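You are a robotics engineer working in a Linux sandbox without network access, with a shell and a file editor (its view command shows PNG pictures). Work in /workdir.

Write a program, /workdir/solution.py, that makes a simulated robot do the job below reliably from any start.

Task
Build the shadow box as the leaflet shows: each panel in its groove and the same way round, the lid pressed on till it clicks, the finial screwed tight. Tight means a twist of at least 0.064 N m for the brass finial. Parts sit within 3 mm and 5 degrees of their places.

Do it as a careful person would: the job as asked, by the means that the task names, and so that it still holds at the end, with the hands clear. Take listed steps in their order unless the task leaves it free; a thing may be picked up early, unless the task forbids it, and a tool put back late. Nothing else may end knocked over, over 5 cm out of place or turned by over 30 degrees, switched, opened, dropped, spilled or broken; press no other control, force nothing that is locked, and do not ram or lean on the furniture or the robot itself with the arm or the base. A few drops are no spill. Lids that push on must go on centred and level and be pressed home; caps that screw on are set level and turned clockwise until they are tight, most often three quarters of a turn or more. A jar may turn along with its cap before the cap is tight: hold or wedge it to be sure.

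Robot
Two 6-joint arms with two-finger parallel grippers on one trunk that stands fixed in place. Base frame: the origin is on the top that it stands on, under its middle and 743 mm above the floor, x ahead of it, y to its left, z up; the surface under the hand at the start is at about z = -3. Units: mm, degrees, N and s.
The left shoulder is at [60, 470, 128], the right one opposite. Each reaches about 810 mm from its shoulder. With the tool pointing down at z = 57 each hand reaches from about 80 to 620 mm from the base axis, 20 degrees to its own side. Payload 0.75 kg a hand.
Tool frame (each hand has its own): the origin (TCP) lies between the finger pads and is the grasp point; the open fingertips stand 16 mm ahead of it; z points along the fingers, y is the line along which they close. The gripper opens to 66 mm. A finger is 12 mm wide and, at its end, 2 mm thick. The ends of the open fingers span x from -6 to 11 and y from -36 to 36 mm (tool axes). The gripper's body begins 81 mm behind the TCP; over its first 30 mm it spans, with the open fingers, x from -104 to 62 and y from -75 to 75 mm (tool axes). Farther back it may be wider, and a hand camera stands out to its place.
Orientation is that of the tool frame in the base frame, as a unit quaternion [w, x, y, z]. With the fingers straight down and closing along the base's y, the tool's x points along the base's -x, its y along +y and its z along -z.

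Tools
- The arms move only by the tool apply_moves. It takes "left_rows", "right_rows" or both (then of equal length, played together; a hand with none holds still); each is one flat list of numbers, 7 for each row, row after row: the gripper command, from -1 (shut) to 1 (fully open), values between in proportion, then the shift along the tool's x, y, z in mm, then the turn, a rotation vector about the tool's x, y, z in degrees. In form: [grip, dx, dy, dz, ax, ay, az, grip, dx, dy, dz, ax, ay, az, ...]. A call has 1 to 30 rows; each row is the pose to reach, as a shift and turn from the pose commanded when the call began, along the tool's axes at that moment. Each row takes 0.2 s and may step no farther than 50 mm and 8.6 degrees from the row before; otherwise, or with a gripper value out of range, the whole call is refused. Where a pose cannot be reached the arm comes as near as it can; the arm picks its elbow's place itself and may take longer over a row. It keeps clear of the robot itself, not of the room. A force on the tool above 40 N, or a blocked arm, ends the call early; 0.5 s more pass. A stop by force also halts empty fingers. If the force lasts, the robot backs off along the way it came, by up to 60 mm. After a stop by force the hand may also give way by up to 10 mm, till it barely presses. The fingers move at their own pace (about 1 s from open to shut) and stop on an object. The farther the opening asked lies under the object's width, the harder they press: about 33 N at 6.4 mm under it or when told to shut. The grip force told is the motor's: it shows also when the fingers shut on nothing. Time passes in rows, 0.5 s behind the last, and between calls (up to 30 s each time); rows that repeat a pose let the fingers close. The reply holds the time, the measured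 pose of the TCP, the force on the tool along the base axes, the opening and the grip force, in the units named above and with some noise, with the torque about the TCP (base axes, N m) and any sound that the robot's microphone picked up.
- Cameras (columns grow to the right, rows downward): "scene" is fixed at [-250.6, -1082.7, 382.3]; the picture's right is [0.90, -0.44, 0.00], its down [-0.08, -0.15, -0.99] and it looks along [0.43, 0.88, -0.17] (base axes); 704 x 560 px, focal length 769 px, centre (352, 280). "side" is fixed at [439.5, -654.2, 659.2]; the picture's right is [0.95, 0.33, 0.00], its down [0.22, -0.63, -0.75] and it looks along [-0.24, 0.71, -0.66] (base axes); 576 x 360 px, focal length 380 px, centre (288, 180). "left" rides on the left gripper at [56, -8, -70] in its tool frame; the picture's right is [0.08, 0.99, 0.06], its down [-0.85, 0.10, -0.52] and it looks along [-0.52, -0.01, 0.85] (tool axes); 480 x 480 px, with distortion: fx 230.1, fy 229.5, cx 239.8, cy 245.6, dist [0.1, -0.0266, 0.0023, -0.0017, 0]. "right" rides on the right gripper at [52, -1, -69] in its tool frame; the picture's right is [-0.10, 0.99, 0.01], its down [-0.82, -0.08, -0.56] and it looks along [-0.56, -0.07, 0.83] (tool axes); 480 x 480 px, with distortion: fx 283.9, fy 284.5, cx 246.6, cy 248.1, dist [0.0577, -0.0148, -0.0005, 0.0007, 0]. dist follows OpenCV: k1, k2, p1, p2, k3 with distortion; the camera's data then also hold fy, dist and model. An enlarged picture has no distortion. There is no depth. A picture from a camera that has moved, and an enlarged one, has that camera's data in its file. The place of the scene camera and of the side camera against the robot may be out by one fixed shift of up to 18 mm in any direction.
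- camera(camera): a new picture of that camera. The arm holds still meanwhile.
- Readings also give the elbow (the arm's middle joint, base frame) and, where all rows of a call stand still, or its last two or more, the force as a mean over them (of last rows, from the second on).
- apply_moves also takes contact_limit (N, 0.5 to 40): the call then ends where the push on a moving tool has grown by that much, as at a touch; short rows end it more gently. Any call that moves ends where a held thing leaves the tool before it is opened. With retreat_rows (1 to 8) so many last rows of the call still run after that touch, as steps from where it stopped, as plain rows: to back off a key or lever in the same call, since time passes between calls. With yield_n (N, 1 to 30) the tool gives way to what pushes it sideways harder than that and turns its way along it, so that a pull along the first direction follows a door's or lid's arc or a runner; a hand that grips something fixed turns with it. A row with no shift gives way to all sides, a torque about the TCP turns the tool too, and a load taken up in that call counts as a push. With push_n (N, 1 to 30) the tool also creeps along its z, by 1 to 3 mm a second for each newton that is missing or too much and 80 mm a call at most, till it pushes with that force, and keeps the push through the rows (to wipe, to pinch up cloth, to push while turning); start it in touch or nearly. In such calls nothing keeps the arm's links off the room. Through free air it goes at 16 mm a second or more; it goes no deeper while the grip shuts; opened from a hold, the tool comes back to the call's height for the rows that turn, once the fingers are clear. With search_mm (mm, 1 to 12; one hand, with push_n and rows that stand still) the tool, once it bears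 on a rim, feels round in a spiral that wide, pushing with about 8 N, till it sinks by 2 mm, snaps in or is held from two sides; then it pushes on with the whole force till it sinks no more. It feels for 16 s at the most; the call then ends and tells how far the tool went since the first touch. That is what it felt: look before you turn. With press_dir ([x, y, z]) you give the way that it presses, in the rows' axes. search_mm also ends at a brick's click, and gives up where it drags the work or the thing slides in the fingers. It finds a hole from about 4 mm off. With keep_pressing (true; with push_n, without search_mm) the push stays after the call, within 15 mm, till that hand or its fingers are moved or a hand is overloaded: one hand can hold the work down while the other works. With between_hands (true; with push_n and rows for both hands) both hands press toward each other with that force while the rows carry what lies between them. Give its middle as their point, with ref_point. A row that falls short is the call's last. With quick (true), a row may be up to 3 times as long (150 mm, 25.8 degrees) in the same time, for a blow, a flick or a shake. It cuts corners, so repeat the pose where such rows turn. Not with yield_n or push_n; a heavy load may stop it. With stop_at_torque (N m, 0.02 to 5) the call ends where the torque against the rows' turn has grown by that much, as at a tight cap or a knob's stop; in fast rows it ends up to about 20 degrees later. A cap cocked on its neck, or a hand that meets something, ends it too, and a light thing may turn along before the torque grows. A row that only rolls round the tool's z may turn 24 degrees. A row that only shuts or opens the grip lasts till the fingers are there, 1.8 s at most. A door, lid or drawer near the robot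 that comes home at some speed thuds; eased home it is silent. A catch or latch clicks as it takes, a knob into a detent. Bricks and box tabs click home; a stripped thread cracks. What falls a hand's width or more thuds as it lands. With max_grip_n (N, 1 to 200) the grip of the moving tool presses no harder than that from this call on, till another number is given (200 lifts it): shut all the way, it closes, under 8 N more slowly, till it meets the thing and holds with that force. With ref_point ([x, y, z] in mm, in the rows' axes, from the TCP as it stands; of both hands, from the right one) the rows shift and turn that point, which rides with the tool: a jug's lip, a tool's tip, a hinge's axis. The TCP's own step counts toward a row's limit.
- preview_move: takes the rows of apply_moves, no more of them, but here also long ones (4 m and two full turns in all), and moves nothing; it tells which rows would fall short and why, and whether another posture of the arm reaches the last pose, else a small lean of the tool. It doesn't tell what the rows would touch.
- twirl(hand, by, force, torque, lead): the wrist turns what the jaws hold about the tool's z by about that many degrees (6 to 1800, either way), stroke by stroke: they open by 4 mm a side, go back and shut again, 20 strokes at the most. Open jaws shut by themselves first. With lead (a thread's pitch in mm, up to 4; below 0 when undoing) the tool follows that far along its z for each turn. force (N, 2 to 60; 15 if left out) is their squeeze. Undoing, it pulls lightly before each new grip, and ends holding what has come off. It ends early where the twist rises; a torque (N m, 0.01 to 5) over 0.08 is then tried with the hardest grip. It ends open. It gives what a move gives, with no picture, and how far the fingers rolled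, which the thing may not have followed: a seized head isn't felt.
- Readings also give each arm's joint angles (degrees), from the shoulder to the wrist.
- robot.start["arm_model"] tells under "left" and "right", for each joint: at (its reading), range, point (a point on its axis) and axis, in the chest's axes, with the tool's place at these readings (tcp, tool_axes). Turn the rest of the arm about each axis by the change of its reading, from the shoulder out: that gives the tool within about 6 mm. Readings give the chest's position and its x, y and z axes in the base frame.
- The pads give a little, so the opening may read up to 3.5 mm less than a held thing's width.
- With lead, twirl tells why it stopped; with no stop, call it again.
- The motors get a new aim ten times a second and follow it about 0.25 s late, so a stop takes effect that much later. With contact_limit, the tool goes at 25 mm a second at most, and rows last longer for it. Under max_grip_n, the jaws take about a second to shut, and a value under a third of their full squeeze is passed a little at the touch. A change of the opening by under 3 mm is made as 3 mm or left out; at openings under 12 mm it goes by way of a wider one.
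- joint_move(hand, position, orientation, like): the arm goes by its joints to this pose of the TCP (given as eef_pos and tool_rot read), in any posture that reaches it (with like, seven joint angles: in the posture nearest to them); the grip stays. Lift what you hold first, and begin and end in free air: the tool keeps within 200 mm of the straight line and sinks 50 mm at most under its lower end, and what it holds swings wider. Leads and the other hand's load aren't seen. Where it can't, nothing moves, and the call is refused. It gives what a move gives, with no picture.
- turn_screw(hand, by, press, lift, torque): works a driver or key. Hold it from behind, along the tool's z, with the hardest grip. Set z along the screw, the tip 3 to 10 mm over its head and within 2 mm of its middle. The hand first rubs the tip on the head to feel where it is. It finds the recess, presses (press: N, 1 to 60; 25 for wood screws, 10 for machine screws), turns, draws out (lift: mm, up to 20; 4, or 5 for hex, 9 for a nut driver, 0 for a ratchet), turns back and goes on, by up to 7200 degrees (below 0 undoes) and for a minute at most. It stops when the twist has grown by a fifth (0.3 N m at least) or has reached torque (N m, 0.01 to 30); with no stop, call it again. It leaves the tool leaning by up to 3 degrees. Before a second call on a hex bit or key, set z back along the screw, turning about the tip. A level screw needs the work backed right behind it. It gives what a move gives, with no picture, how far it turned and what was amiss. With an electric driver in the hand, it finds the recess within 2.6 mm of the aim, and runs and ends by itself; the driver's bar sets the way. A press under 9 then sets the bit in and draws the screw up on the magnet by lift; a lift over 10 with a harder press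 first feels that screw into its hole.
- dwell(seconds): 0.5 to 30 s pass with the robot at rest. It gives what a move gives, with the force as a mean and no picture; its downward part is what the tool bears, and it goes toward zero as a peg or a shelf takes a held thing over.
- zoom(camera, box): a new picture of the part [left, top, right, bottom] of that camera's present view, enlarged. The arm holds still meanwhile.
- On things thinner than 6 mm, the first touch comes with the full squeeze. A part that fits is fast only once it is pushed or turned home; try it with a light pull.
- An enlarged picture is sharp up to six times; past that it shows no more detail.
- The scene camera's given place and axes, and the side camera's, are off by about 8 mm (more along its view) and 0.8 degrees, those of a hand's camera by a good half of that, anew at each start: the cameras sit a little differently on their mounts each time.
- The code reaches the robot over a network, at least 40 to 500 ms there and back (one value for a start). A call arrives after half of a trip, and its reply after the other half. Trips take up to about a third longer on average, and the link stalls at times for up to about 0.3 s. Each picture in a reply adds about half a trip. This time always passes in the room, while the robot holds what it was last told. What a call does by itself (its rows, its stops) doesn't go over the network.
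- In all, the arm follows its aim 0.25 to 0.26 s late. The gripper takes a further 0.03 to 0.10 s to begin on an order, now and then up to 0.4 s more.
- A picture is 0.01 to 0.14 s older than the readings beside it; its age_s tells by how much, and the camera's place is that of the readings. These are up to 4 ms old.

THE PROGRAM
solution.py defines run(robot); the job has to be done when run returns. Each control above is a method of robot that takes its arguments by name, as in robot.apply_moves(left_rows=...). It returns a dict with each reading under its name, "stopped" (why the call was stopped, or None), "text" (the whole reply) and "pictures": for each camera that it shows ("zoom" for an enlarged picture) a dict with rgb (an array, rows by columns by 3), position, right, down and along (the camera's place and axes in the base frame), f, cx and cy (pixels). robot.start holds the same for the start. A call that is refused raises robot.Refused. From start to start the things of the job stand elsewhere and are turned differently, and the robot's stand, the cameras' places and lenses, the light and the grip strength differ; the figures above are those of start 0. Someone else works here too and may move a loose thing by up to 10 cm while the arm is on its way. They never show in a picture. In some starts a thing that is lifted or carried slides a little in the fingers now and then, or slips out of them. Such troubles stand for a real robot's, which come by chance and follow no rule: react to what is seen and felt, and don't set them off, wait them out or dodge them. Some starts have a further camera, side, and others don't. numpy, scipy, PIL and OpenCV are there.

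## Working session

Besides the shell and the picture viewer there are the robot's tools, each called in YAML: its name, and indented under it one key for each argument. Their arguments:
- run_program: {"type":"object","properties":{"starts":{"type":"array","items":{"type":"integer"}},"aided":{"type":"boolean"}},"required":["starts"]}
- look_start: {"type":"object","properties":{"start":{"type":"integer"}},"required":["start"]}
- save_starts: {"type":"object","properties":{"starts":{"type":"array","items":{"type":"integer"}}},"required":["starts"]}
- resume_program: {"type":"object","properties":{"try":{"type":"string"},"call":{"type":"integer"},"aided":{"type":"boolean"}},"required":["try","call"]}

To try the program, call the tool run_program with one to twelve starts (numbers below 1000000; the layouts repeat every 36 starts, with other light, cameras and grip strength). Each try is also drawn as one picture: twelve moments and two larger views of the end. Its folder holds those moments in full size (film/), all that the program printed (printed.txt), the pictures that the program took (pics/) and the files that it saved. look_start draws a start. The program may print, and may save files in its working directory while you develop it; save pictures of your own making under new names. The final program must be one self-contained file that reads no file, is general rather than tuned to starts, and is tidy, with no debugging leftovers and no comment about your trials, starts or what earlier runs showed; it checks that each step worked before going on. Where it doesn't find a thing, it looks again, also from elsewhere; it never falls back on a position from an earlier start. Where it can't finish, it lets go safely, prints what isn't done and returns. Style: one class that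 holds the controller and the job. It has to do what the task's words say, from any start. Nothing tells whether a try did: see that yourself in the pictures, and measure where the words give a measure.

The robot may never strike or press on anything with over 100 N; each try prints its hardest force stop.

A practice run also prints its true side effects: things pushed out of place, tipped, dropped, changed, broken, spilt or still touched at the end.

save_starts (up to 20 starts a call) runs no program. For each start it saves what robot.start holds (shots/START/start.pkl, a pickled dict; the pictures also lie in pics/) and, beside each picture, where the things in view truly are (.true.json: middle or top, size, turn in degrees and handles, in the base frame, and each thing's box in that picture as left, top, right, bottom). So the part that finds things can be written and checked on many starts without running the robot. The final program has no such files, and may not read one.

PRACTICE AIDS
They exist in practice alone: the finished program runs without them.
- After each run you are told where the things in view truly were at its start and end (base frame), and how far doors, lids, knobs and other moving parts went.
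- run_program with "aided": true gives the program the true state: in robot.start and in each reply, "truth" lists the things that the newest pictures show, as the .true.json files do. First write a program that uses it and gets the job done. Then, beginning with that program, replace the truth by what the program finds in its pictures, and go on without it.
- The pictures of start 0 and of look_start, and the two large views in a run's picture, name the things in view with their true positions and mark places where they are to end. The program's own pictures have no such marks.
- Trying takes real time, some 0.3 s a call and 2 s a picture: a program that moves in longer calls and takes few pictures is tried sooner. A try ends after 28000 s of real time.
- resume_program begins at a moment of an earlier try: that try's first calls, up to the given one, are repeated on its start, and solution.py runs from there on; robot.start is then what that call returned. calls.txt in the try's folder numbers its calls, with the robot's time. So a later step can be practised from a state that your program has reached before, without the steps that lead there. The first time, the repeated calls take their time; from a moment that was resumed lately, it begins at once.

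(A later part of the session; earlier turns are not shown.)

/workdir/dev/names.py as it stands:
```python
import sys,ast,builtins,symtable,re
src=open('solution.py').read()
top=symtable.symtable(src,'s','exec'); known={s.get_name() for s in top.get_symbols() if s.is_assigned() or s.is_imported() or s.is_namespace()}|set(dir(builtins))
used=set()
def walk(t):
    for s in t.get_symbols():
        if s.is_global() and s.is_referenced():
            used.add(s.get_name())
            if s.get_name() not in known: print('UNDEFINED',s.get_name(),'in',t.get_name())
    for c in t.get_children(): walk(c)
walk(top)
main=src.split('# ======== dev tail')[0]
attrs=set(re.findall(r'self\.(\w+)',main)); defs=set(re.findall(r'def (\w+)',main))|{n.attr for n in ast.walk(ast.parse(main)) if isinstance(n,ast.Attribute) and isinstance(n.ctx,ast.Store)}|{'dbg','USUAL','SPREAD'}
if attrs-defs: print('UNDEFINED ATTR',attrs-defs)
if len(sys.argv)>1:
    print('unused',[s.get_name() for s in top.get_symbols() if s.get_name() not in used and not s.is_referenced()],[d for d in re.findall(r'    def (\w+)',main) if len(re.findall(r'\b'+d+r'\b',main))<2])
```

```bash
cd /workdir && cat src/e_motion.py
```

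```text
    # ------------------------------------------------------------------------------------ keeping clear

    def room(self, points, ignore=(), arm=None):
        """How far points are from the fixtures, the things and, if one arm is named, the other."""
        bodies = [(part, np.eye(4)) for part in FIXTURES + self.unexplored]
        bodies += [(t.hull, self.placing(t)) for t in self.known([*ignore, arm and self.held(arm)])]
        flat = points.reshape(-1, 3)
        gaps = [(planes[:, :3] @ flat.T + planes[:, 3:]).max(0) for planes in (b.planes @ inv(p) for b, p in bodies)]
        if arm:
            opposite = self.other(arm)
            gaps += [norm(flat - middle, axis=1) - radius - 10
                     for middle, radius in zip(*arm_balls(self.posture(opposite).frames, opposite.opening))]
        return np.min(gaps, 0).reshape(points.shape[:-1])

    @staticmethod
    def holder(thing):
        return thing.spot and thing.spot.holder

    def held(self, arm):
        return next((thing for thing in self.things if self.holder(thing) is arm), None)

    def clearance(self, arm, q, ignore=()):
        """The least gap round an arm and what it holds, for each row of joint angles."""
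        frames = links(arm.shoulder, np.atleast_2d(q))
        points, radii = arm_balls(frames, arm.opening)
        own = norm(points[:, :6, None] - points[:, None, 8:], axis=-1) - radii[:6, None] - radii[8:] + 25
        thing = self.held(arm)
        if thing:
            points = np.concatenate([points, apply(frames[5] @ self.placing(thing, thing.spot.pose), thing.skin)], 1)
            radii = np.pad(radii, (0, len(thing.skin)))
        gaps = np.minimum(self.room(points, ignore, arm), points[..., 2] - self.table) - radii
        return np.minimum(gaps.min(1), own.min((1, 2)))

    def ease(self, arm, tools, ignore=()):
        """The clearance at each of a stack of tool poses; far below zero where the joints can't do it."""
        q = solve_joints(arm.shoulder, tools)
        gaps, fine = np.full(q.shape[:-1], -1e3), within_limits(q)
        if fine.any():
            gaps[fine] = np.concatenate([self.clearance(arm, part, ignore)
                                         for part in np.array_split(q[fine], fine.sum() // 300 + 1)])
        return gaps

    def route(self, arm, goal):
        """Joint angles to pass on a clear way to goal. Ways grow from both ends, mostly upward, till two meet."""
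        start = self.posture(arm).q
        need = min(22, *self.clearance(arm, [start, goal])) - 4

        def clear(a, b):
            return self.clearance(arm, np.linspace(a, b, int(norm((b - a) / [2, 2, 2, 3, 3, 6])) + 2)).min() >= need

        if clear(start, goal):
            return [goal]
        trees = [[start]], [[goal]]
        for count, stride in enumerate(np.linspace(0.15, 2, 500)):
            ways, opposite = trees[count % 2], trees[1 - count % 2]
            way = ways[self.random.integers(len(ways)) * (self.random.random() < stride / 2)]
            via = way[-1] + min(stride * self.random.uniform(0.3, 1), 1) * (RAISED - way[-1]) * [0, 1, 1, 1, 1, 0]
            via = np.clip(via + stride * self.random.normal(size=6) * [10, 6, 6, 10, 10, 10], JOINT_LOW, JOINT_HIGH)
            if clear(way[-1], via):
                ways.append(way + [via])
                for rest in opposite[:1] + opposite[1:][-2:]:
                    if clear(via, rest[-1]):
                        return (rest + [via] + way[::-1] if count % 2 else way + [via] + rest[::-1])[1:]
        raise RuntimeError(f'the {arm.name} arm has no clear way')

    # ------------------------------------------------------------------------------------ moving

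    def call(self, control, arm, **arguments):
        """Runs a control that moves an arm, and raises if it was stopped or fell short."""
        self.readings, self.at_rest = control(**arguments), False
        lines = self.readings['text'].splitlines()
        self.clicks += sum(line.startswith('heard') and ('snap' in line or 'click' in line) for line in lines)
        trouble = self.readings['stopped'] or next((line for line in lines if 'out of reach' in line), None)
        if trouble:
            self.take_over(arm)
            raise RuntimeError(trouble)

    def send(self, arm, poses, **options):
        for first in range(0, len(poses), 20):
            batch = poses[first:first + 20]
            steps = inv(arm.command) @ batch
            rows = np.c_[np.full(len(steps), arm.opening / 33 - 1), steps[:, :3, 3],
                         Rotation.from_matrix(steps[:, :3, :3]).as_rotvec(degrees=True)]
            self.call(self.robot.apply_moves, arm, **{arm.name + '_rows': rows.ravel().tolist()}, **options)
            arm.command = batch[-1]

    def order(self, arm, q):
        """The joint command that brings an arm to true joint angles, given its sag and friction."""
        torques = weight_torques(links(arm.shoulder, q))
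        return q - self.joint_errors(arm, torques) + SAG * torques + FRICTION * arm.way

    def take_over(self, arm):
        """Goes on from wherever a control that moves by itself has left the arm."""
        arm.aim, arm.trim, arm.adrift = self.posture(arm).q, np.eye(4), True
        arm.command = links(arm.shoulder, self.order(arm, arm.aim))[5]

    def anchor(self, arm):
        """Makes the robot's commanded pose the one that is kept here. For free air."""
        quaternion = np.roll(Rotation.from_matrix(arm.command[:3, :3]).as_quat(), 1)
        self.call(self.robot.joint_move, arm, hand=arm.name, position=arm.command[:3, 3].tolist(),
                  orientation=quaternion.tolist(), like=self.readings[arm.name + '_joint angles'])
        arm.adrift = False

    def grip(self, arm, opening):
        """Opens or shuts the fingers, and gives the opening that they reach."""
        if opening != arm.opening:
            arm.opening = opening
            self.send(arm, np.array([arm.command] * 3))
        return self.readings[arm.name + '_opening']

    def follow(self, arm, path, pace=40.0, **options):
        """Passes through true joint angles, at pace mm a row."""
        poses = [arm.command]
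        for q in path:
            arm.way, arm.aim = np.clip(arm.way + (q - arm.aim) / 0.2, -1, 1), q
            begin, order = solve_joints(arm.shoulder, poses[-1]), self.order(arm, q)
            for count in itertools.count(2):
                leg = links(arm.shoulder, np.linspace(begin, order, count))[5]
                steps = inv(leg[:-1]) @ leg[1:]
                if norm(steps[:, :3, 3], axis=1).max() < pace and Rotation.from_matrix(
                        steps[:, :3, :3]).magnitude().max() < np.radians(min(8, pace / 3)):
                    break
            poses += list(leg[1:])
        self.send(arm, np.array(poses[1:] + poses[-1:]), **options)

    def joints_for(self, arm, tools):
        q = solve_joints(arm.shoulder, tools)
        if not ((q > JOINT_LOW - 5) & (q < JOINT_HIGH + 5)).all():
            raise RuntimeError(f'out of reach for the {arm.name} arm')
        return q

    def travel(self, arm, tool):
        """Takes the tool to a pose in free air, round whatever is in the way."""
        if arm.adrift:
            self.anchor(arm)
        arm.trim, arm.at_work = np.eye(4), False
        self.follow(arm, self.route(arm, self.joints_for(arm, tool)), 28 if self.held(arm) else 42)

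    def park(self, arm):
        home = shift(240, 290 * arm.side, 330) @ DOWN
        if norm(twist(home, self.posture(arm).tool) * np.repeat([1, 200], 3)) > 30:
            self.travel(arm, home)

    def aimed(self, arm):
        """The pose that the tool was last sent to."""
        return links(arm.shoulder, arm.aim)[5] @ inv(arm.trim)

    def slide(self, arm, *tools, pace=10.0, **options):
        """Takes the tool through poses in straight lines."""
        path, arm.at_work = [self.aimed(arm)], True
        for tool in tools:
            begin, step = path[-1], twist(tool, path[-1])
            path += [nudge(begin, share * step) for share in np.linspace(0, 1, int(norm(step[:3]) / 12) + 2)[1:]]
        self.follow(arm, self.joints_for(arm, np.array(path[1:]) @ arm.trim), pace, **options)

    @staticmethod
    def trim(arm, step, ahead):
        """Corrects the coming moves by step (shift along and turn about the tool's axes) at a point ahead of the TCP.

        The sideways part is left to the wrist, since the larger joints stick in small moves.
        """
        step = np.clip(step, -6, 6)
        x, y = np.degrees(step[:2] / (HAND + ahead))
        arm.trim = arm.trim @ shift(z=step[2] - HAND) @ ry(x) @ rx(-y) @ rz(step[3]) @ shift(z=HAND)

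    def miss(self, arm, tool, ahead):
        """The shift along and the turn about the tool's axes that a point ahead of the TCP lacks."""
        error = shift(z=-ahead) @ inv(self.posture(arm).tool) @ tool @ shift(z=ahead)
        return np.r_[error[:3, 3], heading(error)]

    def approach(self, arm, tools, ahead=0.0):
        """Halts at each of some poses to correct the aim."""
        for count, tool in enumerate(tools):
            self.slide(arm, tool, pace=6)
            self.trim(arm, self.miss(arm, tool, ahead) * (0.4 if count else 0.8), ahead)

    def hover(self, arm, tool, ahead, within):
        """Comes down to a pose again and again, correcting the aim, till the miss is within some bounds."""
        for count in range(8):
            self.slide(arm, tool @ shift(z=-12), tool, pace=4)
            miss = self.miss(arm, tool, ahead)
            if (np.abs(miss) < np.multiply(within, 1 + count / 8)).all():
                break
            self.trim(arm, miss * (0.5 if count else 0.8), ahead)

    def bear_down(self, arm, force):
        """Has the joints push the tool straight down on what it touches, with about that force (N)."""
        before = self.posture(arm)
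        per_newton = 1e-3 * SAG * swing(*joint_axes(before.frames), before.tool[:3, 3])[2]
        for _ in range(8):
            lack = force - self.readings[arm.name + '_wrist_force'][2]
            if lack < 1 or self.posture(arm).tool[2, 3] < before.tool[2, 3] - 7:
                break
            self.follow(arm, [arm.aim + min(lack + 1, 8) * per_newton], 3)

    def relax(self, arm):
        """Takes the load off all joints but the tool's roll."""
        arm.aim, arm.way[:5], arm.trim = np.r_[self.posture(arm).q[:5], arm.aim[5]], 0, np.eye(4)
        self.follow(arm, [arm.aim], 4)

    def roll(self, arm, degrees, pace=18, **options):
        """Turns the tool about its axis, and gives the twist that then reads against a clockwise turn."""
        self.follow(arm, [arm.aim + np.r_[0, 0, 0, 0, 0, degrees]], pace, **options)
        return self.readings[arm.name + '_wrist_torque'][2]

    # ------------------------------------------------------------------------------------ looking

    def snap(self, arm, target=None, radius=0.0):
        """A view from a hand's camera: all of it, or enlarged round a target."""
        if not self.at_rest:
            self.readings, self.at_rest = self.robot.dwell(seconds=0.5), True
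        lens = self.robot.start['pictures'][arm.name]
        width = len(lens['rgb'])
        middle, half = np.full(2, width / 2), width / 2
        if target is not None:
            local = apply(inv(self.posture(arm).camera), target)
            slopes = local[:2] / max(local[2], 1)
            half = np.clip(lens['f'] * radius / norm(local) * (1 + slopes @ slopes), 40, half)
            slopes *= 1 + lens.get('dist', [0])[0] * slopes @ slopes
            middle = np.clip(slopes * lens['f'] + (lens['cx'], lens['cy']), half, width - half)
        reply = self.robot.zoom(camera=arm.name, box=np.r_[middle - half, middle + half].astype(int).tolist())
        view = self.make_view(arm, reply['pictures']['zoom'])
        return view if arm.tone is None else self.balance(view)

    def look(self, arm, target, toward, distance, radius=1e3, past=(), fresh=False):
        """Takes a hand's camera to about a distance from a target, in about a direction, and gives its view.

        The things in past may lie in the line of sight. With fresh, postures unlike earlier ones are preferred.
        """
        count, uniform = 5000, self.random.uniform
        toward = unit(np.asarray(toward, float))
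        lines = unit(toward + self.random.normal(size=(count, 3)) * uniform(0, 0.7, (count, 1)))
        far, aside = uniform(0.85, 1.35, count), uniform(-14, 14, count)
        tools = (shift(*target) @ rz(np.degrees(np.arctan2(lines[:, 1], lines[:, 0]))) @ ry(angle(lines, UP))
                 @ shift(z=far * distance) @ DOWN @ rz(uniform(0, 360, count)) @ rx(-21) @ ry(aside) @ inv(arm.mount))
        q = solve_joints(arm.shoulder, tools)
        cost = angle(lines, toward) + 40 * np.abs(far - 1) + 0.2 * np.abs(aside)
        if fresh:
            earlier = np.array([s.read[arm.name] for s in self.sightings if s.arm is arm] + [self.posture(arm).q])
            cost -= 0.5 * norm((q[:, None] - earlier) * [1, 1, 1, 1, 1, 0.6], axis=2).min(1)
        else:
            cost += 0.03 * norm(q - self.posture(arm).q, axis=1) + 12 * (tools @ arm.mount)[:, 2, 1]
        order = np.argsort(cost)
        order = order[within_limits(q[order])]
        for batch in np.array_split(order, len(order) // 150 + 1) if len(order) else ():
            sight = target + lines[batch, None] * np.linspace(40, distance * 0.8, 7)[:, None]
            hidden = np.maximum(20 - self.room(sight, past, arm).min(1), 0)
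            fine = self.clearance(arm, q[batch]) > 25
            if fine.any():
                self.travel(arm, tools[batch[fine][(cost[batch] + hidden)[fine].argmin()]])
                return self.snap(arm, target, radius)
        raise RuntimeError(f'the {arm.name} arm has nowhere to look from')

    def look_at(self, arm, thing, toward, slack=0.0, **options):
        return self.look(arm, self.middle(thing), toward, 150 + 1.2 * thing.radius, thing.radius + 20 + slack,
                         self.things, **options)

    def nearest_arm(self, point):
        """The arm on that side of the table, unless it holds something."""
        arm = self.arms[int(point[1] < 0)]
        return self.other(arm) if self.held(arm) else arm
```

```bash
cd /workdir && cat src/f_job.py
```

```text
    # ------------------------------------------------------------------------------------ finding things

    def calibrate(self):
        """Surveys the table, finds the case and the leaflet, and calibrates both arms on the case."""
        self.forget()
        for arm in self.arms:
            x, y = self.posture(arm).tool[:2, 3] * 0.85 + arm.shoulder[:2] * 0.15
            self.slide(arm, shift(x, y, 305) @ DOWN, shift(240, 290 * arm.side, 330) @ DOWN, pace=40)
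            self.grip(arm, NARROW)
        self.survey = []
        for arm in self.arms:
            views = []
            for y, yaw, pitch in (260, 90, 18), (230, 90, 0), (140, 90, -15), (200, 25, -24):
                self.travel(arm, shift(230, y * arm.side, 330) @ rz(-yaw * arm.side) @ ry(pitch) @ DOWN)
                views.append(self.snap(arm))
            if arm.tone is None:
                arm.tone = commonest_colour(np.vstack([v.features[:180:4, ::4].reshape(-1, 3) for v in views[:3]]))
                views = [self.balance(view) for view in views]
            self.survey += views
            self.park(arm)
        self.find(self.case, self.survey)
        self.find(self.leaflet, self.survey)
        self.unexplored = self.unexplored[:1]
        for arm in self.arms:
            seen = 0
            for slack, x, y in (50, 0, 0.3), (25, 0.6, 0.6), (10, -0.6, 0.6), (0, 0, 1.4), (0, 0, 0), (0, -0.3, 0.8):
                seen += self.see(self.look_at(arm, self.case, (x, y * arm.side, 1), slack, fresh=True), self.case)
            self.park(arm)
            if seen < 4:
                raise RuntimeError('the case was not seen well enough')

    def find_parts(self):
        for thing in self.lid, *self.boards:
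            self.find(thing, self.survey)
        self.find_panels(self.panels)
        self.unexplored = []
        self.find(self.finial, self.survey)

    def find(self, thing, views=()):
        """Finds a thing in some views, or else by looking round the table from more and more places."""
        lying = np.concatenate([rz(np.arange(0, 360, 30)) @ ry(tilt) for tilt in (90, 60)] + [[np.eye(4)]])
        attitudes, xs, ys = {
            'case': (rz(np.arange(0, 360, 15)), (80, 480), (-220, 220)),
            'leaflet': (rz(np.arange(-114, -65, 8)), (260, 620), (-280, 280)),
            'left board': (rz(np.arange(0, 180, 10)), (0, 550), (80, 500)),
            'right board': (rz(np.arange(0, 180, 10)), (0, 550), (-500, -80)),
            'lid': (shift(z=12) @ rz(np.arange(0, 180, 12)), (-60, 550), (-520, 520)),
            'finial': (np.concatenate([shift(z=z) @ lying for z in (8, 23)]), (-100, 560), (-560, 580)),
        }[thing.name]

        def allowed(x, y):
            return xs[0] < x < xs[1] and ys[0] < y < ys[1]

        def found_in(pictures):
            if thing is not self.finial:
                return self.locate(thing, pictures, attitudes, allowed)
            for glint in [point for point in self.glints(pictures) if allowed(*point[:2])][:2]:
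                arm = self.nearest_arm(glint)
                close = [self.look(arm, glint, (x, 0, 1), 200, 45, self.boards) for x in both(0.4)]
                if self.locate(thing, close, attitudes, allowed):
                    return True
            return False

        if thing.spot:
            thing.last, thing.spot = [np.r_[self.middle(thing)[:2], 30]] * 2, None
        if views and found_in(views):
            return
        places = np.c_[tuple(grid((120, 330), (-300, -100, 100, 300, 420), [0]))]
        places = sorted(places, key=lambda place: norm(place - (thing.last + [(np.mean(xs), np.mean(ys), 0)])[0]))
        for place in thing.last + places:
            arm = self.nearest_arm(place)
            self.park(self.other(arm))
            self.grip(arm, NARROW)
            sideways = np.r_[0.3 * unit(self.random.normal(size=2)), 0]
            if found_in([self.look(arm, place, UP + sign * sideways, 370, past=self.things) for sign in (1, -1)]):
                return
        raise RuntimeError(f'the {thing.name} is not to be found')

    def glints(self, views):
        """Places near the table where small patches of brass show, the clearest first."""
        found = []
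        for view in views:
            view.pose = self.posture(view.arm, view.read).camera
            brass = likeness(view.features, BRASS)
            patch = cv2.GaussianBlur(brass, (0, 0), 3) - 1.5 * cv2.GaussianBlur(brass, (0, 0), 14)
            pixels = np.argwhere((patch == ndimage.maximum_filter(patch, 25)) & (patch > 0.12))[:, ::-1]
            eye, lines = view.pose[:3, 3], sight_lines(view, pixels)
            points = eye + lines * (self.table + 15 - eye[2]) / np.minimum(lines[:, 2:], -1e-3)
            printed = cast(view, pixels, [(self.leaflet.rough, self.placing(self.leaflet))])[1] >= 0
            found += zip(patch[tuple(pixels[~printed].T[::-1])], points[~printed])
        places = []
        for _, point in sorted(found, key=lambda entry: -entry[0]):
            if all(norm(point - place) > 40 for place in places):
                places.append(point)
        return places

    def find_panels(self, panels):
        """Looks at each board from both sides, and places the panels in its slots."""
        views = []
        for arm, board in zip(self.arms, self.boards):
            self.park(self.other(arm))
            views.append([self.look(arm, self.on(board, z=45)[:3, 3], (self.where(board) @ rx(tilt))[:3, 2], 330, 160,
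                                    self.things) for tilt in both(22)])
            self.find(board, views[-1])
        self.sort_panels(views, panels)
        for panel in panels:
            if not any([self.see(view, panel) for view in views[panel.slot[0] is self.boards[1]]]):
                raise RuntimeError(f'the {panel.name} is not in any slot')

    # ------------------------------------------------------------------------------------ handling

    def check_again(self, arm, thing):
        """Looks from where the hand is whether a thing is still in its place, and notes small shifts."""
        self.suppose(thing, self.where(thing), (2.5, 2.5, 1), (0.7, 0.7, 2))
        if not self.see(self.snap(arm, self.middle(thing), thing.radius + 25), thing):
            raise RuntimeError(f'the {thing.name} is no longer where it was')

    def pick(self, arm, thing, grasp, width, opening, rise):
        """Grips a thing where it is width thick, and lifts it by rise. grasp is the tool's pose in the thing's frame."""
        self.park(self.other(arm))
        self.travel(arm, self.where(thing) @ grasp @ shift(z=-80))
        self.grip(arm, max(opening, 50))
        self.check_again(arm, thing)
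        self.grip(arm, opening)
        self.approach(arm, self.where(thing) @ grasp @ shift(z=[-30, -18, -8, 0]), 10)
        if not max(width * self.scale - 3.6, EMPTY) < self.grip(arm, 0) < width * self.scale + 2:
            raise RuntimeError(f'the {thing.name} is not between the fingers')
        tool = self.posture(arm).tool
        pose = tool @ nudge(inv(grasp), twist(inv(tool) @ self.where(thing), inv(grasp)) * [1, 0, 1, 0, 1, 0])
        thing.taken = Record(pose=self.where(thing), opening=opening, rise=rise)
        self.suppose(thing, pose, (2, 0.5, 2), (0.4, 2, 0.4), arm)
        self.lift(arm, rise)

    def set_down(self, arm, place):
        thing = self.held(arm)
        self.travel(arm, self.tool_for(thing, shift(z=thing.taken.rise) @ place))
        self.approach(arm, self.tool_for(thing, shift(z=[22, 14]) @ place))
        self.slide(arm, self.tool_for(thing, shift(z=-0.5) @ place), pace=4)
        self.let_go(arm, thing.taken.opening)

    def lift(self, arm, height):
        self.slide(arm, shift(z=height) @ self.aimed(arm))

    def tool_for(self, thing, pose):
        """Where the tool has to be for the thing that it holds to have a pose."""
        return pose @ inv(thing.spot.pose)

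    def let_go(self, arm, opening, back=55):
        """Opens the fingers and draws the hand back along them."""
        thing = self.held(arm)
        if thing:
            self.suppose(thing, self.where(thing), 5, 4)
        self.grip(arm, opening)
        self.slide(arm, self.aimed(arm) @ shift(z=-back), pace=15)

    # ------------------------------------------------------------------------------------ the case

    def place_case(self):
        """Stands the case where both hands reach over it and each camera can face the panels."""
        case = self.case
        x, y, skew, flip = grid(np.arange(150, 301, 10), np.arange(-60, 61, 10), (0, -15, 15, -30, 30), (0, 180))
        places = np.concatenate([[self.where(case)], shift(x, y, self.table) @ rz(skew + flip)])
        gaps = self.room(apply(self.placing(case, places), case.skin), [case]).min(1)
        elbow = np.min([solve_joints(self.nearest_arm(self.middle(panel)).shoulder,
                                     places @ shift(0, groove * self.scale, 242 * self.scale) @ DOWN)[:, 2]
                        for panel, groove in zip(self.panels, GROOVES)], 0)
        cost = (np.abs((heading(places) + 90) % 180 - 90) ** 2 / 100 + norm(places[:, :2, 3] - (205, 0), axis=1) / 10
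                + np.maximum(45 - gaps, 0) / 3 + 100 * (gaps < 12) + np.maximum(45 - elbow, 0) ** 2 / 15)
        if cost[0] < cost.min() + 6:
            return
        best = np.argsort(cost)[:60]
        along, tilt, flip = grid((0, -18, 18), (0, -15, 15, -28, 28), (0, 180))
        grasps = shift(along, 33.5 * self.scale, CASE_TOP * self.scale - 6) @ ry(tilt) @ rz(flip) @ DOWN @ shift(-4)
        plans = []
        for arm in self.arms:
            self.park(arm)
        for arm in self.arms:
            tools = places[np.r_[0, best], None] @ grasps
            fine = np.all([self.ease(arm, poses, [case]) > 10
                           for poses in (tools, tools @ shift(z=-80), shift(z=70) @ tools)], 0)
            roll = solve_joints(arm.shoulder, tools)[..., 5]
            total = (cost[best, None] + np.abs(along) / 4 + np.abs(tilt) / 8 + np.abs(roll[1:] - roll[0]) / 60
                     + 1e3 * ~(fine[0] & fine[1:]))
            place, grasp = np.unravel_index(total.argmin(), total.shape)
            plans.append((total.min(), arm, places[best[place]], grasps[grasp]))
        total, arm, place, grasp = min(plans, key=lambda plan: plan[0])
        if total > 1e3:
            raise RuntimeError('no hand can bring the case near')
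        self.pick(arm, case, grasp, 4, 26, 30)
        self.set_down(arm, place)
        if not self.see(self.look_at(arm, case, (0, 0.4 * arm.side, 1), 20), case):
            raise RuntimeError('the case is not where it was put')

    # ------------------------------------------------------------------------------------ the panels

    def watch(self, watcher, height, yaw, rise=28, distance=290, radius=150):
        """A view of the case, round a point at some height, from the watcher's side of it."""
        across = self.where(self.case)[:3, 1]
        across = rz(yaw)[:3, :3] @ across * np.sign(across[1]) * watcher.side
        self.grip(watcher, NARROW)
        return self.look(watcher, self.on(self.case, z=height)[:3, 3], across + UP * np.tan(np.radians(rise)), distance,
                         radius, [self.case] + [thing for thing in self.things if thing.seat or self.holder(thing)])

    def renew(self, *things):
        """Allows for things having been nudged or having slid in the fingers, the more so after a failure."""
        for thing in things:
            holder = self.holder(thing)
            mm, degrees = np.array([(2, 0.3, 2), (0.2, 2, 0.2)] if holder else (2, 1)) * min(1 + self.attempt, 3)
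            self.suppose(thing, self.where(thing), mm, degrees, holder)

    def measure(self, view, *things):
        for thing in things:
            if not self.see(view, thing):
                raise RuntimeError(f'the {thing.name} is not where it should be')

    def fit_panel(self, panel, groove):
        if not panel.seat:
            self.insert_panel(panel, groove)
        self.check_panel(panel)

    def insert_panel(self, panel, groove):
        case = self.case
        if not self.holder(panel):
            self.take_panel(panel)
        arm = self.holder(panel)
        watcher = self.other(arm)

        def entry(height, inset=1.8, tilt=5.0):
            """The tool's pose with the panel's lower right corner so high over the case and so far from its wall."""
            corner = self.on(case, CASE_INNER - inset, groove, CASE_TOP + height) @ ry(tilt)
            return self.tool_for(panel, corner @ shift(-PANEL_HALF * self.scale, 0, PANEL_HEIGHT * self.scale))

        def corners():
            """The panel's lower corners, from the groove's mouth."""
            return apply(inv(self.on(case, 0, groove, CASE_TOP)) @ self.placing(panel), lower_corners)

        lower_corners = box(both(PANEL_HALF), [0], [-PANEL_HEIGHT])
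        self.travel(arm, entry(17))
        self.renew(case, panel)
        view = self.watch(watcher, 155, -25)
        self.dbg('facing', self.fit(view, panel, rz(180)).support, self.fit(view, panel).support)
        if len(panel.solids) > 1 and self.fit(view, panel, rz(180)).support > self.fit(view, panel).support:
            self.suppose(panel, self.where(panel) @ rz(180), (2, 0.5, 2), (0.4, 2, 0.4), arm)
            self.measure(view, panel, case)
            self.park(watcher)
            self.travel(arm, entry(17))
        else:
            self.measure(view, panel, case)
        self.measure(self.watch(watcher, 155, 25), panel, case)

        # The low corner goes in first and is led against the wall, which leaves all the play to the other one.
        self.hover(arm, entry(5), 105, (0.6, 1, 2, 0.3))
        self.slide(arm, entry(-4), pace=3)
        self.dbg('in', corners())
        trim = arm.trim
        gap = CASE_INNER * self.scale - corners()[1, 0]
        self.trim(arm, np.r_[(0.9 + 0.6 * gap) * self.where(case)[:3, 0] @ entry(0)[:3, :3], 0], 105)
        self.slide(arm, entry(-5), entry(-19), pace=2)
        self.dbg('down', corners())
        self.renew(case, panel)
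        self.measure(self.snap(watcher, self.on(case, z=120)[:3, 3], 135), panel, case)
        self.dbg('seen', corners())
        if corners()[:, 2].max() > -2 or np.abs(corners()[:, 1]).max() > 4:
            raise RuntimeError(f'the {panel.name} did not enter its groove')
        panel.seat = 0, groove, CASE_FLOOR + PANEL_HEIGHT
        arm.trim = trim
        self.approach(arm, [entry(-22, 1, 2.5)] + [entry(-depth, 0.75, 0) for depth in (30, 50, 70)], 60)
        self.dbg('deep', corners())
        self.slide(arm, entry(-82 if groove == GROOVES[0] else -87, 0.75, 0), pace=5)
        self.dbg('end', corners())
        self.let_go(arm, NARROW)

    def check_panel(self, panel):
        """Looks whether a panel has slid home. If that doesn't show, the fingertips push it down and feel for it."""
        case = self.case
        arm = self.closest_hand(case)
        self.suppose(panel, self.on(case, *panel.seat), (1, 1, 3), 0.5)
        self.renew(case)
        view = self.watch(self.other(arm), 90, 0, 50)
        self.measure(view, case)
        seat = self.on(case, *panel.seat)
        home = self.see(view, panel) and norm(twist(seat, self.where(panel))[:3]) < 2.5
        self.dbg('seat', twist(self.where(panel), seat)[:3])
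        if not home:
            self.grip(arm, 0)
            tools = seat @ rz([90, -90]) @ DOWN @ shift(-4, 0, -15)
            tool = tools[np.abs(solve_joints(arm.shoulder, tools)[:, 5]).argmin()]
            self.park(self.other(arm))
            self.travel(arm, shift(z=100) @ tool)
            self.approach(arm, shift(z=[60, 30, 15, 0]) @ tool, 15)
            self.bear_down(arm, 7)
            proud = self.miss(arm, tool, 15)[2]
            self.dbg('felt', proud)
            self.relax(arm)
            self.lift(arm, 55)
            if abs(proud) > 3.5:
                raise RuntimeError(f'the {panel.name} is not down in its groove')
        panel.spot, panel.rough = None, [panel.hull]

    def closest_hand(self, thing):
        return min(self.arms, key=lambda arm: norm(self.posture(arm).tool[:2, 3] - self.middle(thing)[:2]))

    def take_panel(self, panel):
        """Draws a panel out of its slot by the middle of its top edge."""
        arm = self.nearest_arm(self.middle(panel))
        tilt, flip = grid((0, -12, 12), (0, 180))
        grasps = shift(z=-10) @ ry(tilt) @ rz(flip) @ DOWN @ shift(-4, 0, -15)
        tools = self.where(panel) @ grasps
        over = self.on(self.case, z=CASE_TOP + PANEL_HEIGHT + 20)
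        gaps = np.min([self.ease(arm, poses, [panel]) for poses in (tools, shift(z=130) @ tools)], 0)
        cost = np.maximum(25 - gaps, 0) + np.abs(tilt) + np.abs(solve_joints(arm.shoulder, tools)[:, 5]) / 60
        cost += 500 * ~within_limits(solve_joints(arm.shoulder, over @ grasps))
        self.pick(arm, panel, grasps[cost.argmin()], 3, 22, 125)
```

```bash
cd /workdir && cat src/g_top.py src/h_run.py; cat dev/tail.py; cat build.sh; cat lg
```

```text
    # ------------------------------------------------------------------------------------ the lid

    def take_lid(self):
        """Lifts the lid by the middle of its gable."""
        lid = self.lid
        arm = self.nearest_arm(self.middle(lid))
        tilt, flip = grid((0, -12, 12, -24, 24), (0, 180))
        grasps = shift(z=27 * self.scale) @ ry(tilt) @ rz(flip) @ DOWN @ shift(-2, 0, -8)
        tools = self.where(lid) @ grasps
        gaps = np.min([self.ease(arm, poses, [lid]) for poses in (tools, tools @ shift(z=-80), shift(z=60) @ tools)], 0)
        cost = 3 * np.maximum(12 - gaps, 0) + np.abs(tilt) + np.abs(solve_joints(arm.shoulder, tools)[:, 5]) / 60
        self.pick(arm, lid, grasps[cost.argmin()], 12, 34, 60)

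    def fit_lid(self):
        """Sets the lid over the case's rim and presses harder and harder till it clicks."""
        case, lid = self.case, self.lid
        if not self.holder(lid):
            self.take_lid()
        arm = self.holder(lid)
        watcher = self.other(arm)
        seats = self.on(case, z=CASE_TOP) @ rz([0, 180])
        flip = rz(180 * np.abs(solve_joints(arm.shoulder, self.tool_for(lid, seats))[:, 5]).argmin())

        def over(height):
            return self.tool_for(lid, self.on(case, z=LID_SEAT + height) @ flip)

        self.travel(arm, over(27))
        self.renew(case, lid)
        for yaw in -35, 35:
            self.measure(self.watch(watcher, 115, yaw, 22, 250, 125), lid, case)
        self.hover(arm, over(11), 35, (0.6, 0.6, 1.5, 0.25))
        self.clicks = 0
        self.slide(arm, over(-1), pace=3)
        for force in 8, 16, 23, 29, 34:
            self.bear_down(arm, force)
            self.dbg('pressed', self.lid_gap(), np.array(self.readings[arm.name + '_wrist_force']))
            if self.clicks:
                break
            if self.lid_gap() > 5:
                raise RuntimeError('the lid did not go over the rim')
        else:
            raise RuntimeError('the lid does not click')
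        lid.seat = 0, 0, LID_SEAT

    def lid_gap(self):
        """How far the lid's highest corner is over its seat."""
        corners = apply(self.placing(self.lid), box(both(CASE_OUTER), both(CASE_DEPTH), [0]))
        return corners[:, 2].max() - self.on(self.case, z=LID_SEAT)[2, 3]

    def check_lid(self):
        """Lets go of the lid, and looks whether it is down all round."""
        arm = self.closest_hand(self.lid)
        if self.held(arm):
            self.relax(arm)
            self.let_go(arm, 30)
        self.renew(self.case, self.lid)
        self.measure(self.watch(self.other(arm), 100, 35 * arm.side, 22, 250, 125), self.lid, self.case)
        self.dbg('seat', self.lid_gap())
        if self.lid_gap() > 3:
            raise RuntimeError('the lid is not down all round')

    # ------------------------------------------------------------------------------------ the finial

    def stand_finial(self):
        """Takes the lying finial with the hand leaning toward its point, and sets it down leaning the other way.

        Where the hand has no room to lean enough, the finial is only laid down where it has.
        """
        finial = self.finial
        arm = self.nearest_arm(self.middle(finial))
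        self.park(self.other(arm))
        self.grip(arm, 34)
        pose = self.where(finial)
        self.suppose(finial, shift(*pose[:3, 3]) @ rz(heading(pose @ ry(-90))) @ ry(lean(pose)), 1, 1)

        def holds(slant, flip, sideways=0):
            return rz(sideways) @ ry(-slant) @ rz(flip) @ DOWN @ shift(-4, 0, -8.5)

        def roomy(tools):
            gaps = [self.ease(arm, poses, [finial]) - need for poses, need in (
                (tools, 0), (tools @ shift(z=-25), 13), (tools @ shift(z=-80), 18), (shift(z=45) @ tools, 18))]
            return np.min(gaps + [38 - lean(tools @ DOWN)], 0)

        slant, flip, sideways = grid(np.arange(30, 121, 6), (0, 180), (0, -10, 10))
        grasps = holds(slant, flip, sideways)
        best = np.argmin(np.maximum(slant, 50) + np.abs(sideways) + 20 * np.maximum(-roomy(self.where(finial) @ grasps), 0)
                         + 0.1 * lean(self.where(finial) @ grasps @ DOWN))
        tilt = slant[best] - 35 if slant[best] < 62 else 90
        height = self.scale * (FINIAL_FOOT * np.cos(np.radians(tilt)) + FINIAL_RADIUS * abs(np.sin(np.radians(tilt))))
        x, y, yaw = grid(np.arange(100, 451, 25), arm.side * np.arange(130, 481, 25), np.arange(0, 360, 30))
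        places = shift(x, y, self.table + height) @ rz(yaw)
        afterwards = holds(0, 0) if tilt < 90 else ry(90) @ holds(54, 0)
        cost = (20 * np.maximum(-np.minimum(roomy(places @ ry(tilt) @ grasps[best]), roomy(places @ afterwards)), 0)
                + np.maximum(70 - self.room(places[:, :3, 3], [finial]), 0)
                + np.abs(norm(places[:, :2, 3] - arm.shoulder[:2], axis=1) - 320) / 10
                + np.abs(solve_joints(arm.shoulder, places @ ry(tilt) @ grasps[best])[:, 3]) / 10)
        place = places[cost.argmin()] @ ry(tilt)
        self.dbg('plan', slant[best], flip[best], sideways[best], roomy(self.where(finial) @ grasps)[best], place[:3, 3], cost.min())
        self.pick(arm, finial, grasps[best], 2 * FINIAL_RADIUS, 34, 45)
        self.set_down(arm, place)
        self.find(finial)

    def take_finial(self):
        """Stands the finial up, and lifts it from above by its barrel."""
        finial = self.finial
        for _ in range(4):
            if lean(self.where(finial)) > 15:
                self.stand_finial()
        if lean(self.where(finial)) > 15:
            raise RuntimeError('the finial does not stand')
        arm = self.nearest_arm(self.middle(finial))
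        self.suppose(finial, shift(*self.where(finial)[:3, 3]), 1, 0.1)
        grasps = rz(np.arange(0, 360, 20)) @ DOWN @ shift(z=-10)
        tools = self.where(finial) @ grasps
        cost = np.abs(solve_joints(arm.shoulder, tools)[:, 5]) / 60 + sum(
            np.maximum(20 - self.ease(arm, tools @ shift(z=-back), [finial]), 0) for back in (0, 20, 80))
        self.pick(arm, finial, grasps[cost.argmin()], 2 * FINIAL_RADIUS, 34, 45)

    def over_stud(self, arm, height):
        """The upright tool at a height over the gable, rolled back as far as a stroke begins."""
        tool = shift(z=height) @ shift(*self.on(self.lid, z=GABLE_TOP)[:3, 3]) @ DOWN
        return tool @ rz(-STROKE - solve_joints(arm.shoulder, tool)[5])

    def fit_finial(self):
        """Sets the finial on the stud."""
        lid, finial = self.lid, self.finial
        if not self.holder(finial):
            self.take_finial()
        arm = self.holder(finial)
        watcher = self.other(arm)

        def over(height):
            return self.over_stud(arm, height) @ shift(*-apply(finial.spot.pose, (0, 0, -FINIAL_FOOT * self.scale)))

        self.travel(arm, over(25))
        self.renew(finial, lid)
        for yaw in -35, 35:
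            self.measure(self.watch(watcher, CASE_TOP + 45, yaw * arm.side, 20, 220, 70), lid, finial)
        self.hover(arm, over(9), 18, (0.5, 0.5, 1.5, 9))
        self.dbg('mark', self.finial_foot())
        self.slide(arm, over(2), pace=2)
        self.bear_down(arm, 6)
        self.dbg('low', self.finial_foot())
        self.renew(finial, lid)
        self.measure(self.snap(watcher, self.on(lid, z=45)[:3, 3], 50), lid, finial)
        self.dbg('mark', self.finial_foot())
        if (np.abs(self.finial_foot()) > (3, 3, 5.4 * self.scale)).any():
            raise RuntimeError('the finial did not go onto the stud')
        finial.seat = 0, 0, LID_SEAT + GABLE_TOP + FINIAL_FOOT

    def finial_foot(self):
        """Where the finial's foot is, from the foot of the stud."""
        return (inv(self.on(self.lid, z=GABLE_TOP)) @ self.on(self.finial, z=-FINIAL_FOOT))[:3, 3]

    def stroke(self, arm):
        """Turns the finial as far as the wrist goes, and tells whether it is tight.

        The hand presses the box onto the table meanwhile, so that it can't turn along.
        """
        tight = False
        while not tight and arm.aim[5] < STROKE - 10:
            self.bear_down(arm, 9)
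            try:
                self.twists.append(self.roll(arm, min(107, STROKE - arm.aim[5]), stop_at_torque=1.5 * TIGHT))
                self.dbg('rolled', self.twists[-1], np.array(self.readings[arm.name + '_wrist_force']), self.posture(arm).tool[:3, 3])
                if self.twists[-1] < np.median(self.twists) + 0.75 * TIGHT:
                    continue
            except RuntimeError as stop:
                if 'torque' not in str(stop):
                    raise
                self.bear_down(arm, 9)
            # A stop springs back a little, so the last degrees are turned one by one.
            extra = [0, 0]
            while not tight and len(extra) < 14:
                extra.append(self.roll(arm, 1.2) - np.median(self.twists))
                tight = np.mean(extra[-3:]) > 1.5 * TIGHT
            self.dbg('snug', np.array(extra) * 100, np.array(self.readings[arm.name + '_wrist_force']))
        self.relax(arm)
        return tight

    def screw_finial(self):
        """Turns the finial till it is tight, with the fingers centred on it anew for each stroke."""
        lid = self.lid
        arm = self.closest_hand(lid)
        watcher = self.other(arm)
        if not self.held(arm):
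            self.grip(arm, 34)
            self.travel(arm, self.over_stud(arm, 70))
            self.renew(lid)
            for yaw in -35, 35:
                self.measure(self.watch(watcher, CASE_TOP + 45, yaw * arm.side, 20, 220, 100), lid)
        for _ in range(12):
            if not self.held(arm):
                self.roll(arm, -STROKE - arm.aim[5], 24)
                self.renew(lid)
                self.measure(self.snap(watcher, self.on(lid, z=30)[:3, 3], 100), lid)
                self.hover(arm, self.over_stud(arm, 20.5) @ shift(-1), 10, (0.6, 0.8, 1.5, 9))
                if self.grip(arm, 0) < 13:
                    raise RuntimeError('the finial is not between the fingers')
            tight = self.stroke(arm)
            self.let_go(arm, 34, 55 if tight else 10)
            if tight:
                return
        raise RuntimeError('the finial does not get tight')

    def check_finial(self):
        """Looks whether the finial is down on the gable."""
        lid, finial = self.lid, self.finial
        watcher = self.other(self.closest_hand(lid))
        self.renew(lid)
        self.suppose(finial, self.on(lid, z=GABLE_TOP + FINIAL_FOOT), 2, 2)
        self.measure(self.watch(watcher, CASE_TOP + 45, -35 * watcher.side, 20, 220, 70), lid, finial)
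        self.dbg('seat', self.finial_foot())
        if self.finial_foot()[2] > 2.5:
            raise RuntimeError('the finial is not down on the gable')

    # ------------------------------------------------------------------------------------ all of it

    def clear_hands(self, keep=()):
        """Takes both hands out of the work and parks them. What they hold goes back, but for the things to keep."""
        for arm in self.arms:
            thing, opening = self.held(arm), self.readings[arm.name + '_opening']
            if arm.at_work:
                self.relax(arm)
            if arm.opening == 0 and (not thing or thing.seat or opening < EMPTY):
                self.let_go(arm, min(opening + NARROW, 66), 0)
            for _ in range(6):
                if arm.at_work and self.clearance(arm, self.posture(arm).q)[0] < 15:
                    self.lift(arm, 25)
        for arm in sorted(self.arms, key=lambda a: bool(self.held(a))):
            thing = self.held(arm)
            if thing and not any(thing is other for other in keep):
                self.set_down(arm, thing.taken.pose)
            self.park(arm)

    def recover(self, thing):
        """After a failure, clears the hands and finds the case and the thing at hand again."""
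        self.clear_hands([*self.panels, self.lid])
        if not thing:
            return
        for part in self.things:
            if part.seat:
                part.spot = None
        if self.case.spot:
            self.renew(self.case)
        arm = self.nearest_arm(self.random.normal(size=2))
        if not (self.case.spot and self.see(self.look_at(arm, self.case, (0, 0.8 * arm.side, 1), 20), self.case)):
            self.find(self.case)
        if thing is self.case or thing.seat or self.holder(thing):
            pass
        elif thing.name in PANELS:
            self.find_panels([panel for panel in self.panels if not panel.seat])
        else:
            self.find(thing)
        for arm in self.arms:
            self.park(arm)

    def achieve(self, task, step, thing):
        """Runs a step till it works, a few times at most. Tells whether it did."""
        for self.attempt in range(6):
            try:
                if self.attempt:
                    self.recover(thing)
                step()
                return True
            except (RuntimeError, np.linalg.LinAlgError, self.robot.Refused) as trouble:
                print(f'{task}: {trouble}')
        return False

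    def run(self):
        steps = [('find the case', self.calibrate, None), ('find the parts', self.find_parts, None),
                 ('bring the case within reach', self.place_case, self.case),
                 *[(f'fit the {panel.name}', partial(self.fit_panel, panel, groove), panel)
                   for panel, groove in zip(self.panels, GROOVES)],
                 ('press the lid on', self.fit_lid, self.lid), ('check the lid', self.check_lid, self.lid),
                 ('set the finial on', self.fit_finial, self.finial),
                 ('screw the finial tight', self.screw_finial, self.finial),
                 ('check the finial', self.check_finial, self.finial)]
        while steps and self.achieve(*steps[0]):
            steps.pop(0)
        self.achieve('clear the hands', self.clear_hands, None)
        print('Not done: ' + ', '.join(step[0] for step in steps) if steps else 'The shadow box is built.')


def run(robot):
    ShadowBoxBuilder(robot).run()


# ======== dev tail
import pickle, time, os, sys, traceback
np.set_printoptions(suppress=True,precision=1,linewidth=220)
cv2.setNumThreads(1)
class Rec:
    def __init__(s,r): s.r=r; s.start=r.start; s.Refused=r.Refused; s.f=open('rec.pkl','wb'); pickle.dump(r.start,s.f); s.n=0; s.last=r.start
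    def __getattr__(s,name):
        def f(**kw):
            try: out=getattr(s.r,name)(**kw)
            except s.Refused as e: pickle.dump((name,kw,str(e)),s.f); raise
            s.n+=1; o=dict(out); o['pictures']={k:{**p,'rgb':cv2.imencode('.png',p['rgb'])[1]} for k,p in (out.get('pictures') or {}).items()}
            pickle.dump((name,kw,o),s.f); s.f.flush(); s.last=out; return out
        return f
class Dev(ShadowBoxBuilder):
    nv=0; draw_all=False; out='.'
    def dbg(s,*a):
        print(f"[{s.robot.n} t{s.readings['t']:.0f}]",*[np.array2string(x.ravel()) if isinstance(x,np.ndarray) else f'{x:.2f}' if isinstance(x,float) else x for x in a],file=s.log,flush=True)
        if a[0]=='mark': s.save()
    def save(s):
        pickle.dump(({k:v for k,v in s.__dict__.items() if k not in('robot','log','survey','lastfit','out')},None,s.robot.start),open(f'{s.out}/state{s.robot.n}.pkl','wb'))
    def make_view(s,arm,p):
        v=super().make_view(arm,p); v.rgb=p['rgb']; s.nv+=1; v.id=s.robot.n
        for t in s.robot.last.get('truth') or []: s.truth[t['name']]=t
        return v
    def fit(s,*a,**k):
        s.lastfit=super().fit(*a,**k); return s.lastfit
    def overlay(s,v,t,pose,tag=''):
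        im=v.rgb[:,:,::-1].copy(); P=s.placing(t,pose); c=visible_edges(v,t.solids,P,s.screens(v,t),6)
        for p,bd in zip(project(v,apply(P,c.points))[0],c.border): cv2.circle(im,tuple((p*8).astype(int).tolist()),7,(255,0,255) if bd else (255,0,0),-1,cv2.LINE_AA,3)
        cv2.imwrite(f'{s.out}/o{v.id:03d}_{t.name.split()[0]}{tag}.jpg',im)
    def see(s,v,t):
        before=s.expectation(v.arm,v.read,t.spot)[0]; ok=super().see(v,t); f=s.lastfit
        s.dbg('  see' if ok else '  MISS',v.id,v.arm.name[0],t.name,f.share,f.count,twist(s.expectation(v.arm,v.read,t.spot)[0],before)*[1,1,1,57,57,57],*(['misfit',s.sightings[-1].misfit] if ok else []))
        if s.draw_all or not ok: s.overlay(v,t,f.pose,'' if ok else '_x')
        if f.share>.5:
            u=np.random.default_rng(1).integers(0,480,(3000,2)); d,p,_=cast(v,u*1.,[(t.solids,s.placing(t,f.pose))]); k=(p>=0)&(d<cast(v,u*1.,s.screens(v,t))[0])
            pickle.dump((t.name,v.id,f.share,p[k][:40],v.features[u[k,1],u[k,0]][:40]),open(s.out+'/col.pkl','ab'))
        if t.spot.holder and 'pane' in t.name:
            X,Z=np.meshgrid(np.arange(-75,75,.25),np.arange(5,-105,-.25)); u=project(v,apply(s.placing(t,f.pose),np.stack([X,0*X,Z],-1)))[0]
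            cv2.imwrite(f'{s.out}/r{v.id:03d}_{t.name.split()[0]}.jpg',cv2.remap(v.rgb[:,:,::-1],u.astype(np.float32),None,cv2.INTER_CUBIC))
        return ok
    def miss(s,*a):
        m=super().miss(*a); s.trims.append(m); return m
    trims=[]
    def approach(s,*a,**k):
        s.trims=[]; r=super().approach(*a,**k); s.dbg('  approach',*s.trims); return r
    def hover(s,*a,**k):
        s.trims=[]; r=super().hover(*a,**k); s.dbg('  hover',*s.trims); return r
    def call(s,control,arm,**kw):
        try: super().call(control,arm,**kw)
        finally:
            x=[l for l in s.readings.get('text','').split('\n') if l and not l.startswith(('t:','head','left_','right_','chest','left joints','right joints'))]
            if x: s.dbg('  TEXT',x)
    def grip(s,arm,o):
        r=super().grip(arm,o)
        if o==0: s.dbg('  grip',r)
        return r
def traced(name):
    f=getattr(ShadowBoxBuilder,name)
    def g(s,*a,**k):
        s.dbg('>',name,*[x.name for x in a if hasattr(x,'name')],'cpu',int(time.process_time()),'scale',f'{s.scale:.4f}')
        if name in ('place_case','fit_panel','fit_lid','fit_finial','recover'): s.save()
        try: return f(s,*a,**k)
        except RuntimeError as e: s.dbg('FAIL',name,str(e)); raise
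    setattr(Dev,name,g)
for n in 'calibrate find_parts check_lid check_finial clear_hands find find_panels pick place_case fit_panel fit_lid fit_finial stand_finial screw_finial recover'.split():
    if hasattr(ShadowBoxBuilder,n): traced(n)
def run(robot):
    B=Dev(Rec(robot)); B.log=open('log.txt','w'); B.truth={}
    try: B.run()
    except RuntimeError as e: print('ERR',e)
    finally: B.dbg('END cpu',int(time.process_time()))
def resumed(robot,path):
    D,_,st=pickle.load(open(path,'rb')); R=Rec(robot); R.start=st; B=Dev(R); B.__dict__.update(D); B.log=open('log.txt','w'); B.at_rest=False
    R.n=int(path.split('state')[-1][:-4]); return B
#!/bin/bash
# build.sh [clean]: concatenates src into solution.py (with the dev tail unless clean); keeps a copy under the next run number
cd /workdir; mkdir -p builds; n=$(printf %03d $((10#$(ls runs | tail -1 | cut -c1-3)+1)))
cat src/[a-y]_*.py > builds/$n.py
if [ "$1" = clean ]; then cp builds/$n.py solution.py; else cat builds/$n.py dev/tail.py $1 > solution.py; fi
python -c "import ast;ast.parse(open('solution.py').read())" && echo built $n $(wc -l < builds/$n.py) lines
python dev/names.py
#!/bin/bash
# lg RUN FROMPATTERN [lines]
for r in /workdir/runs/$1*; do echo == $(basename $r); sed -n "/$2/,\$p" $r/log.txt | tr -s ' ' | sed 's/ cpu.*//; s/ t[0-9]*\]/]/; s/\[ /[/g; s/ \]/]/g; s/-0\. /0 /g; s/\. / /g; s/misfit/m/' | grep -Ev "${4:-^$}" | cut -c1-170 | head -${3:-60}; done
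```

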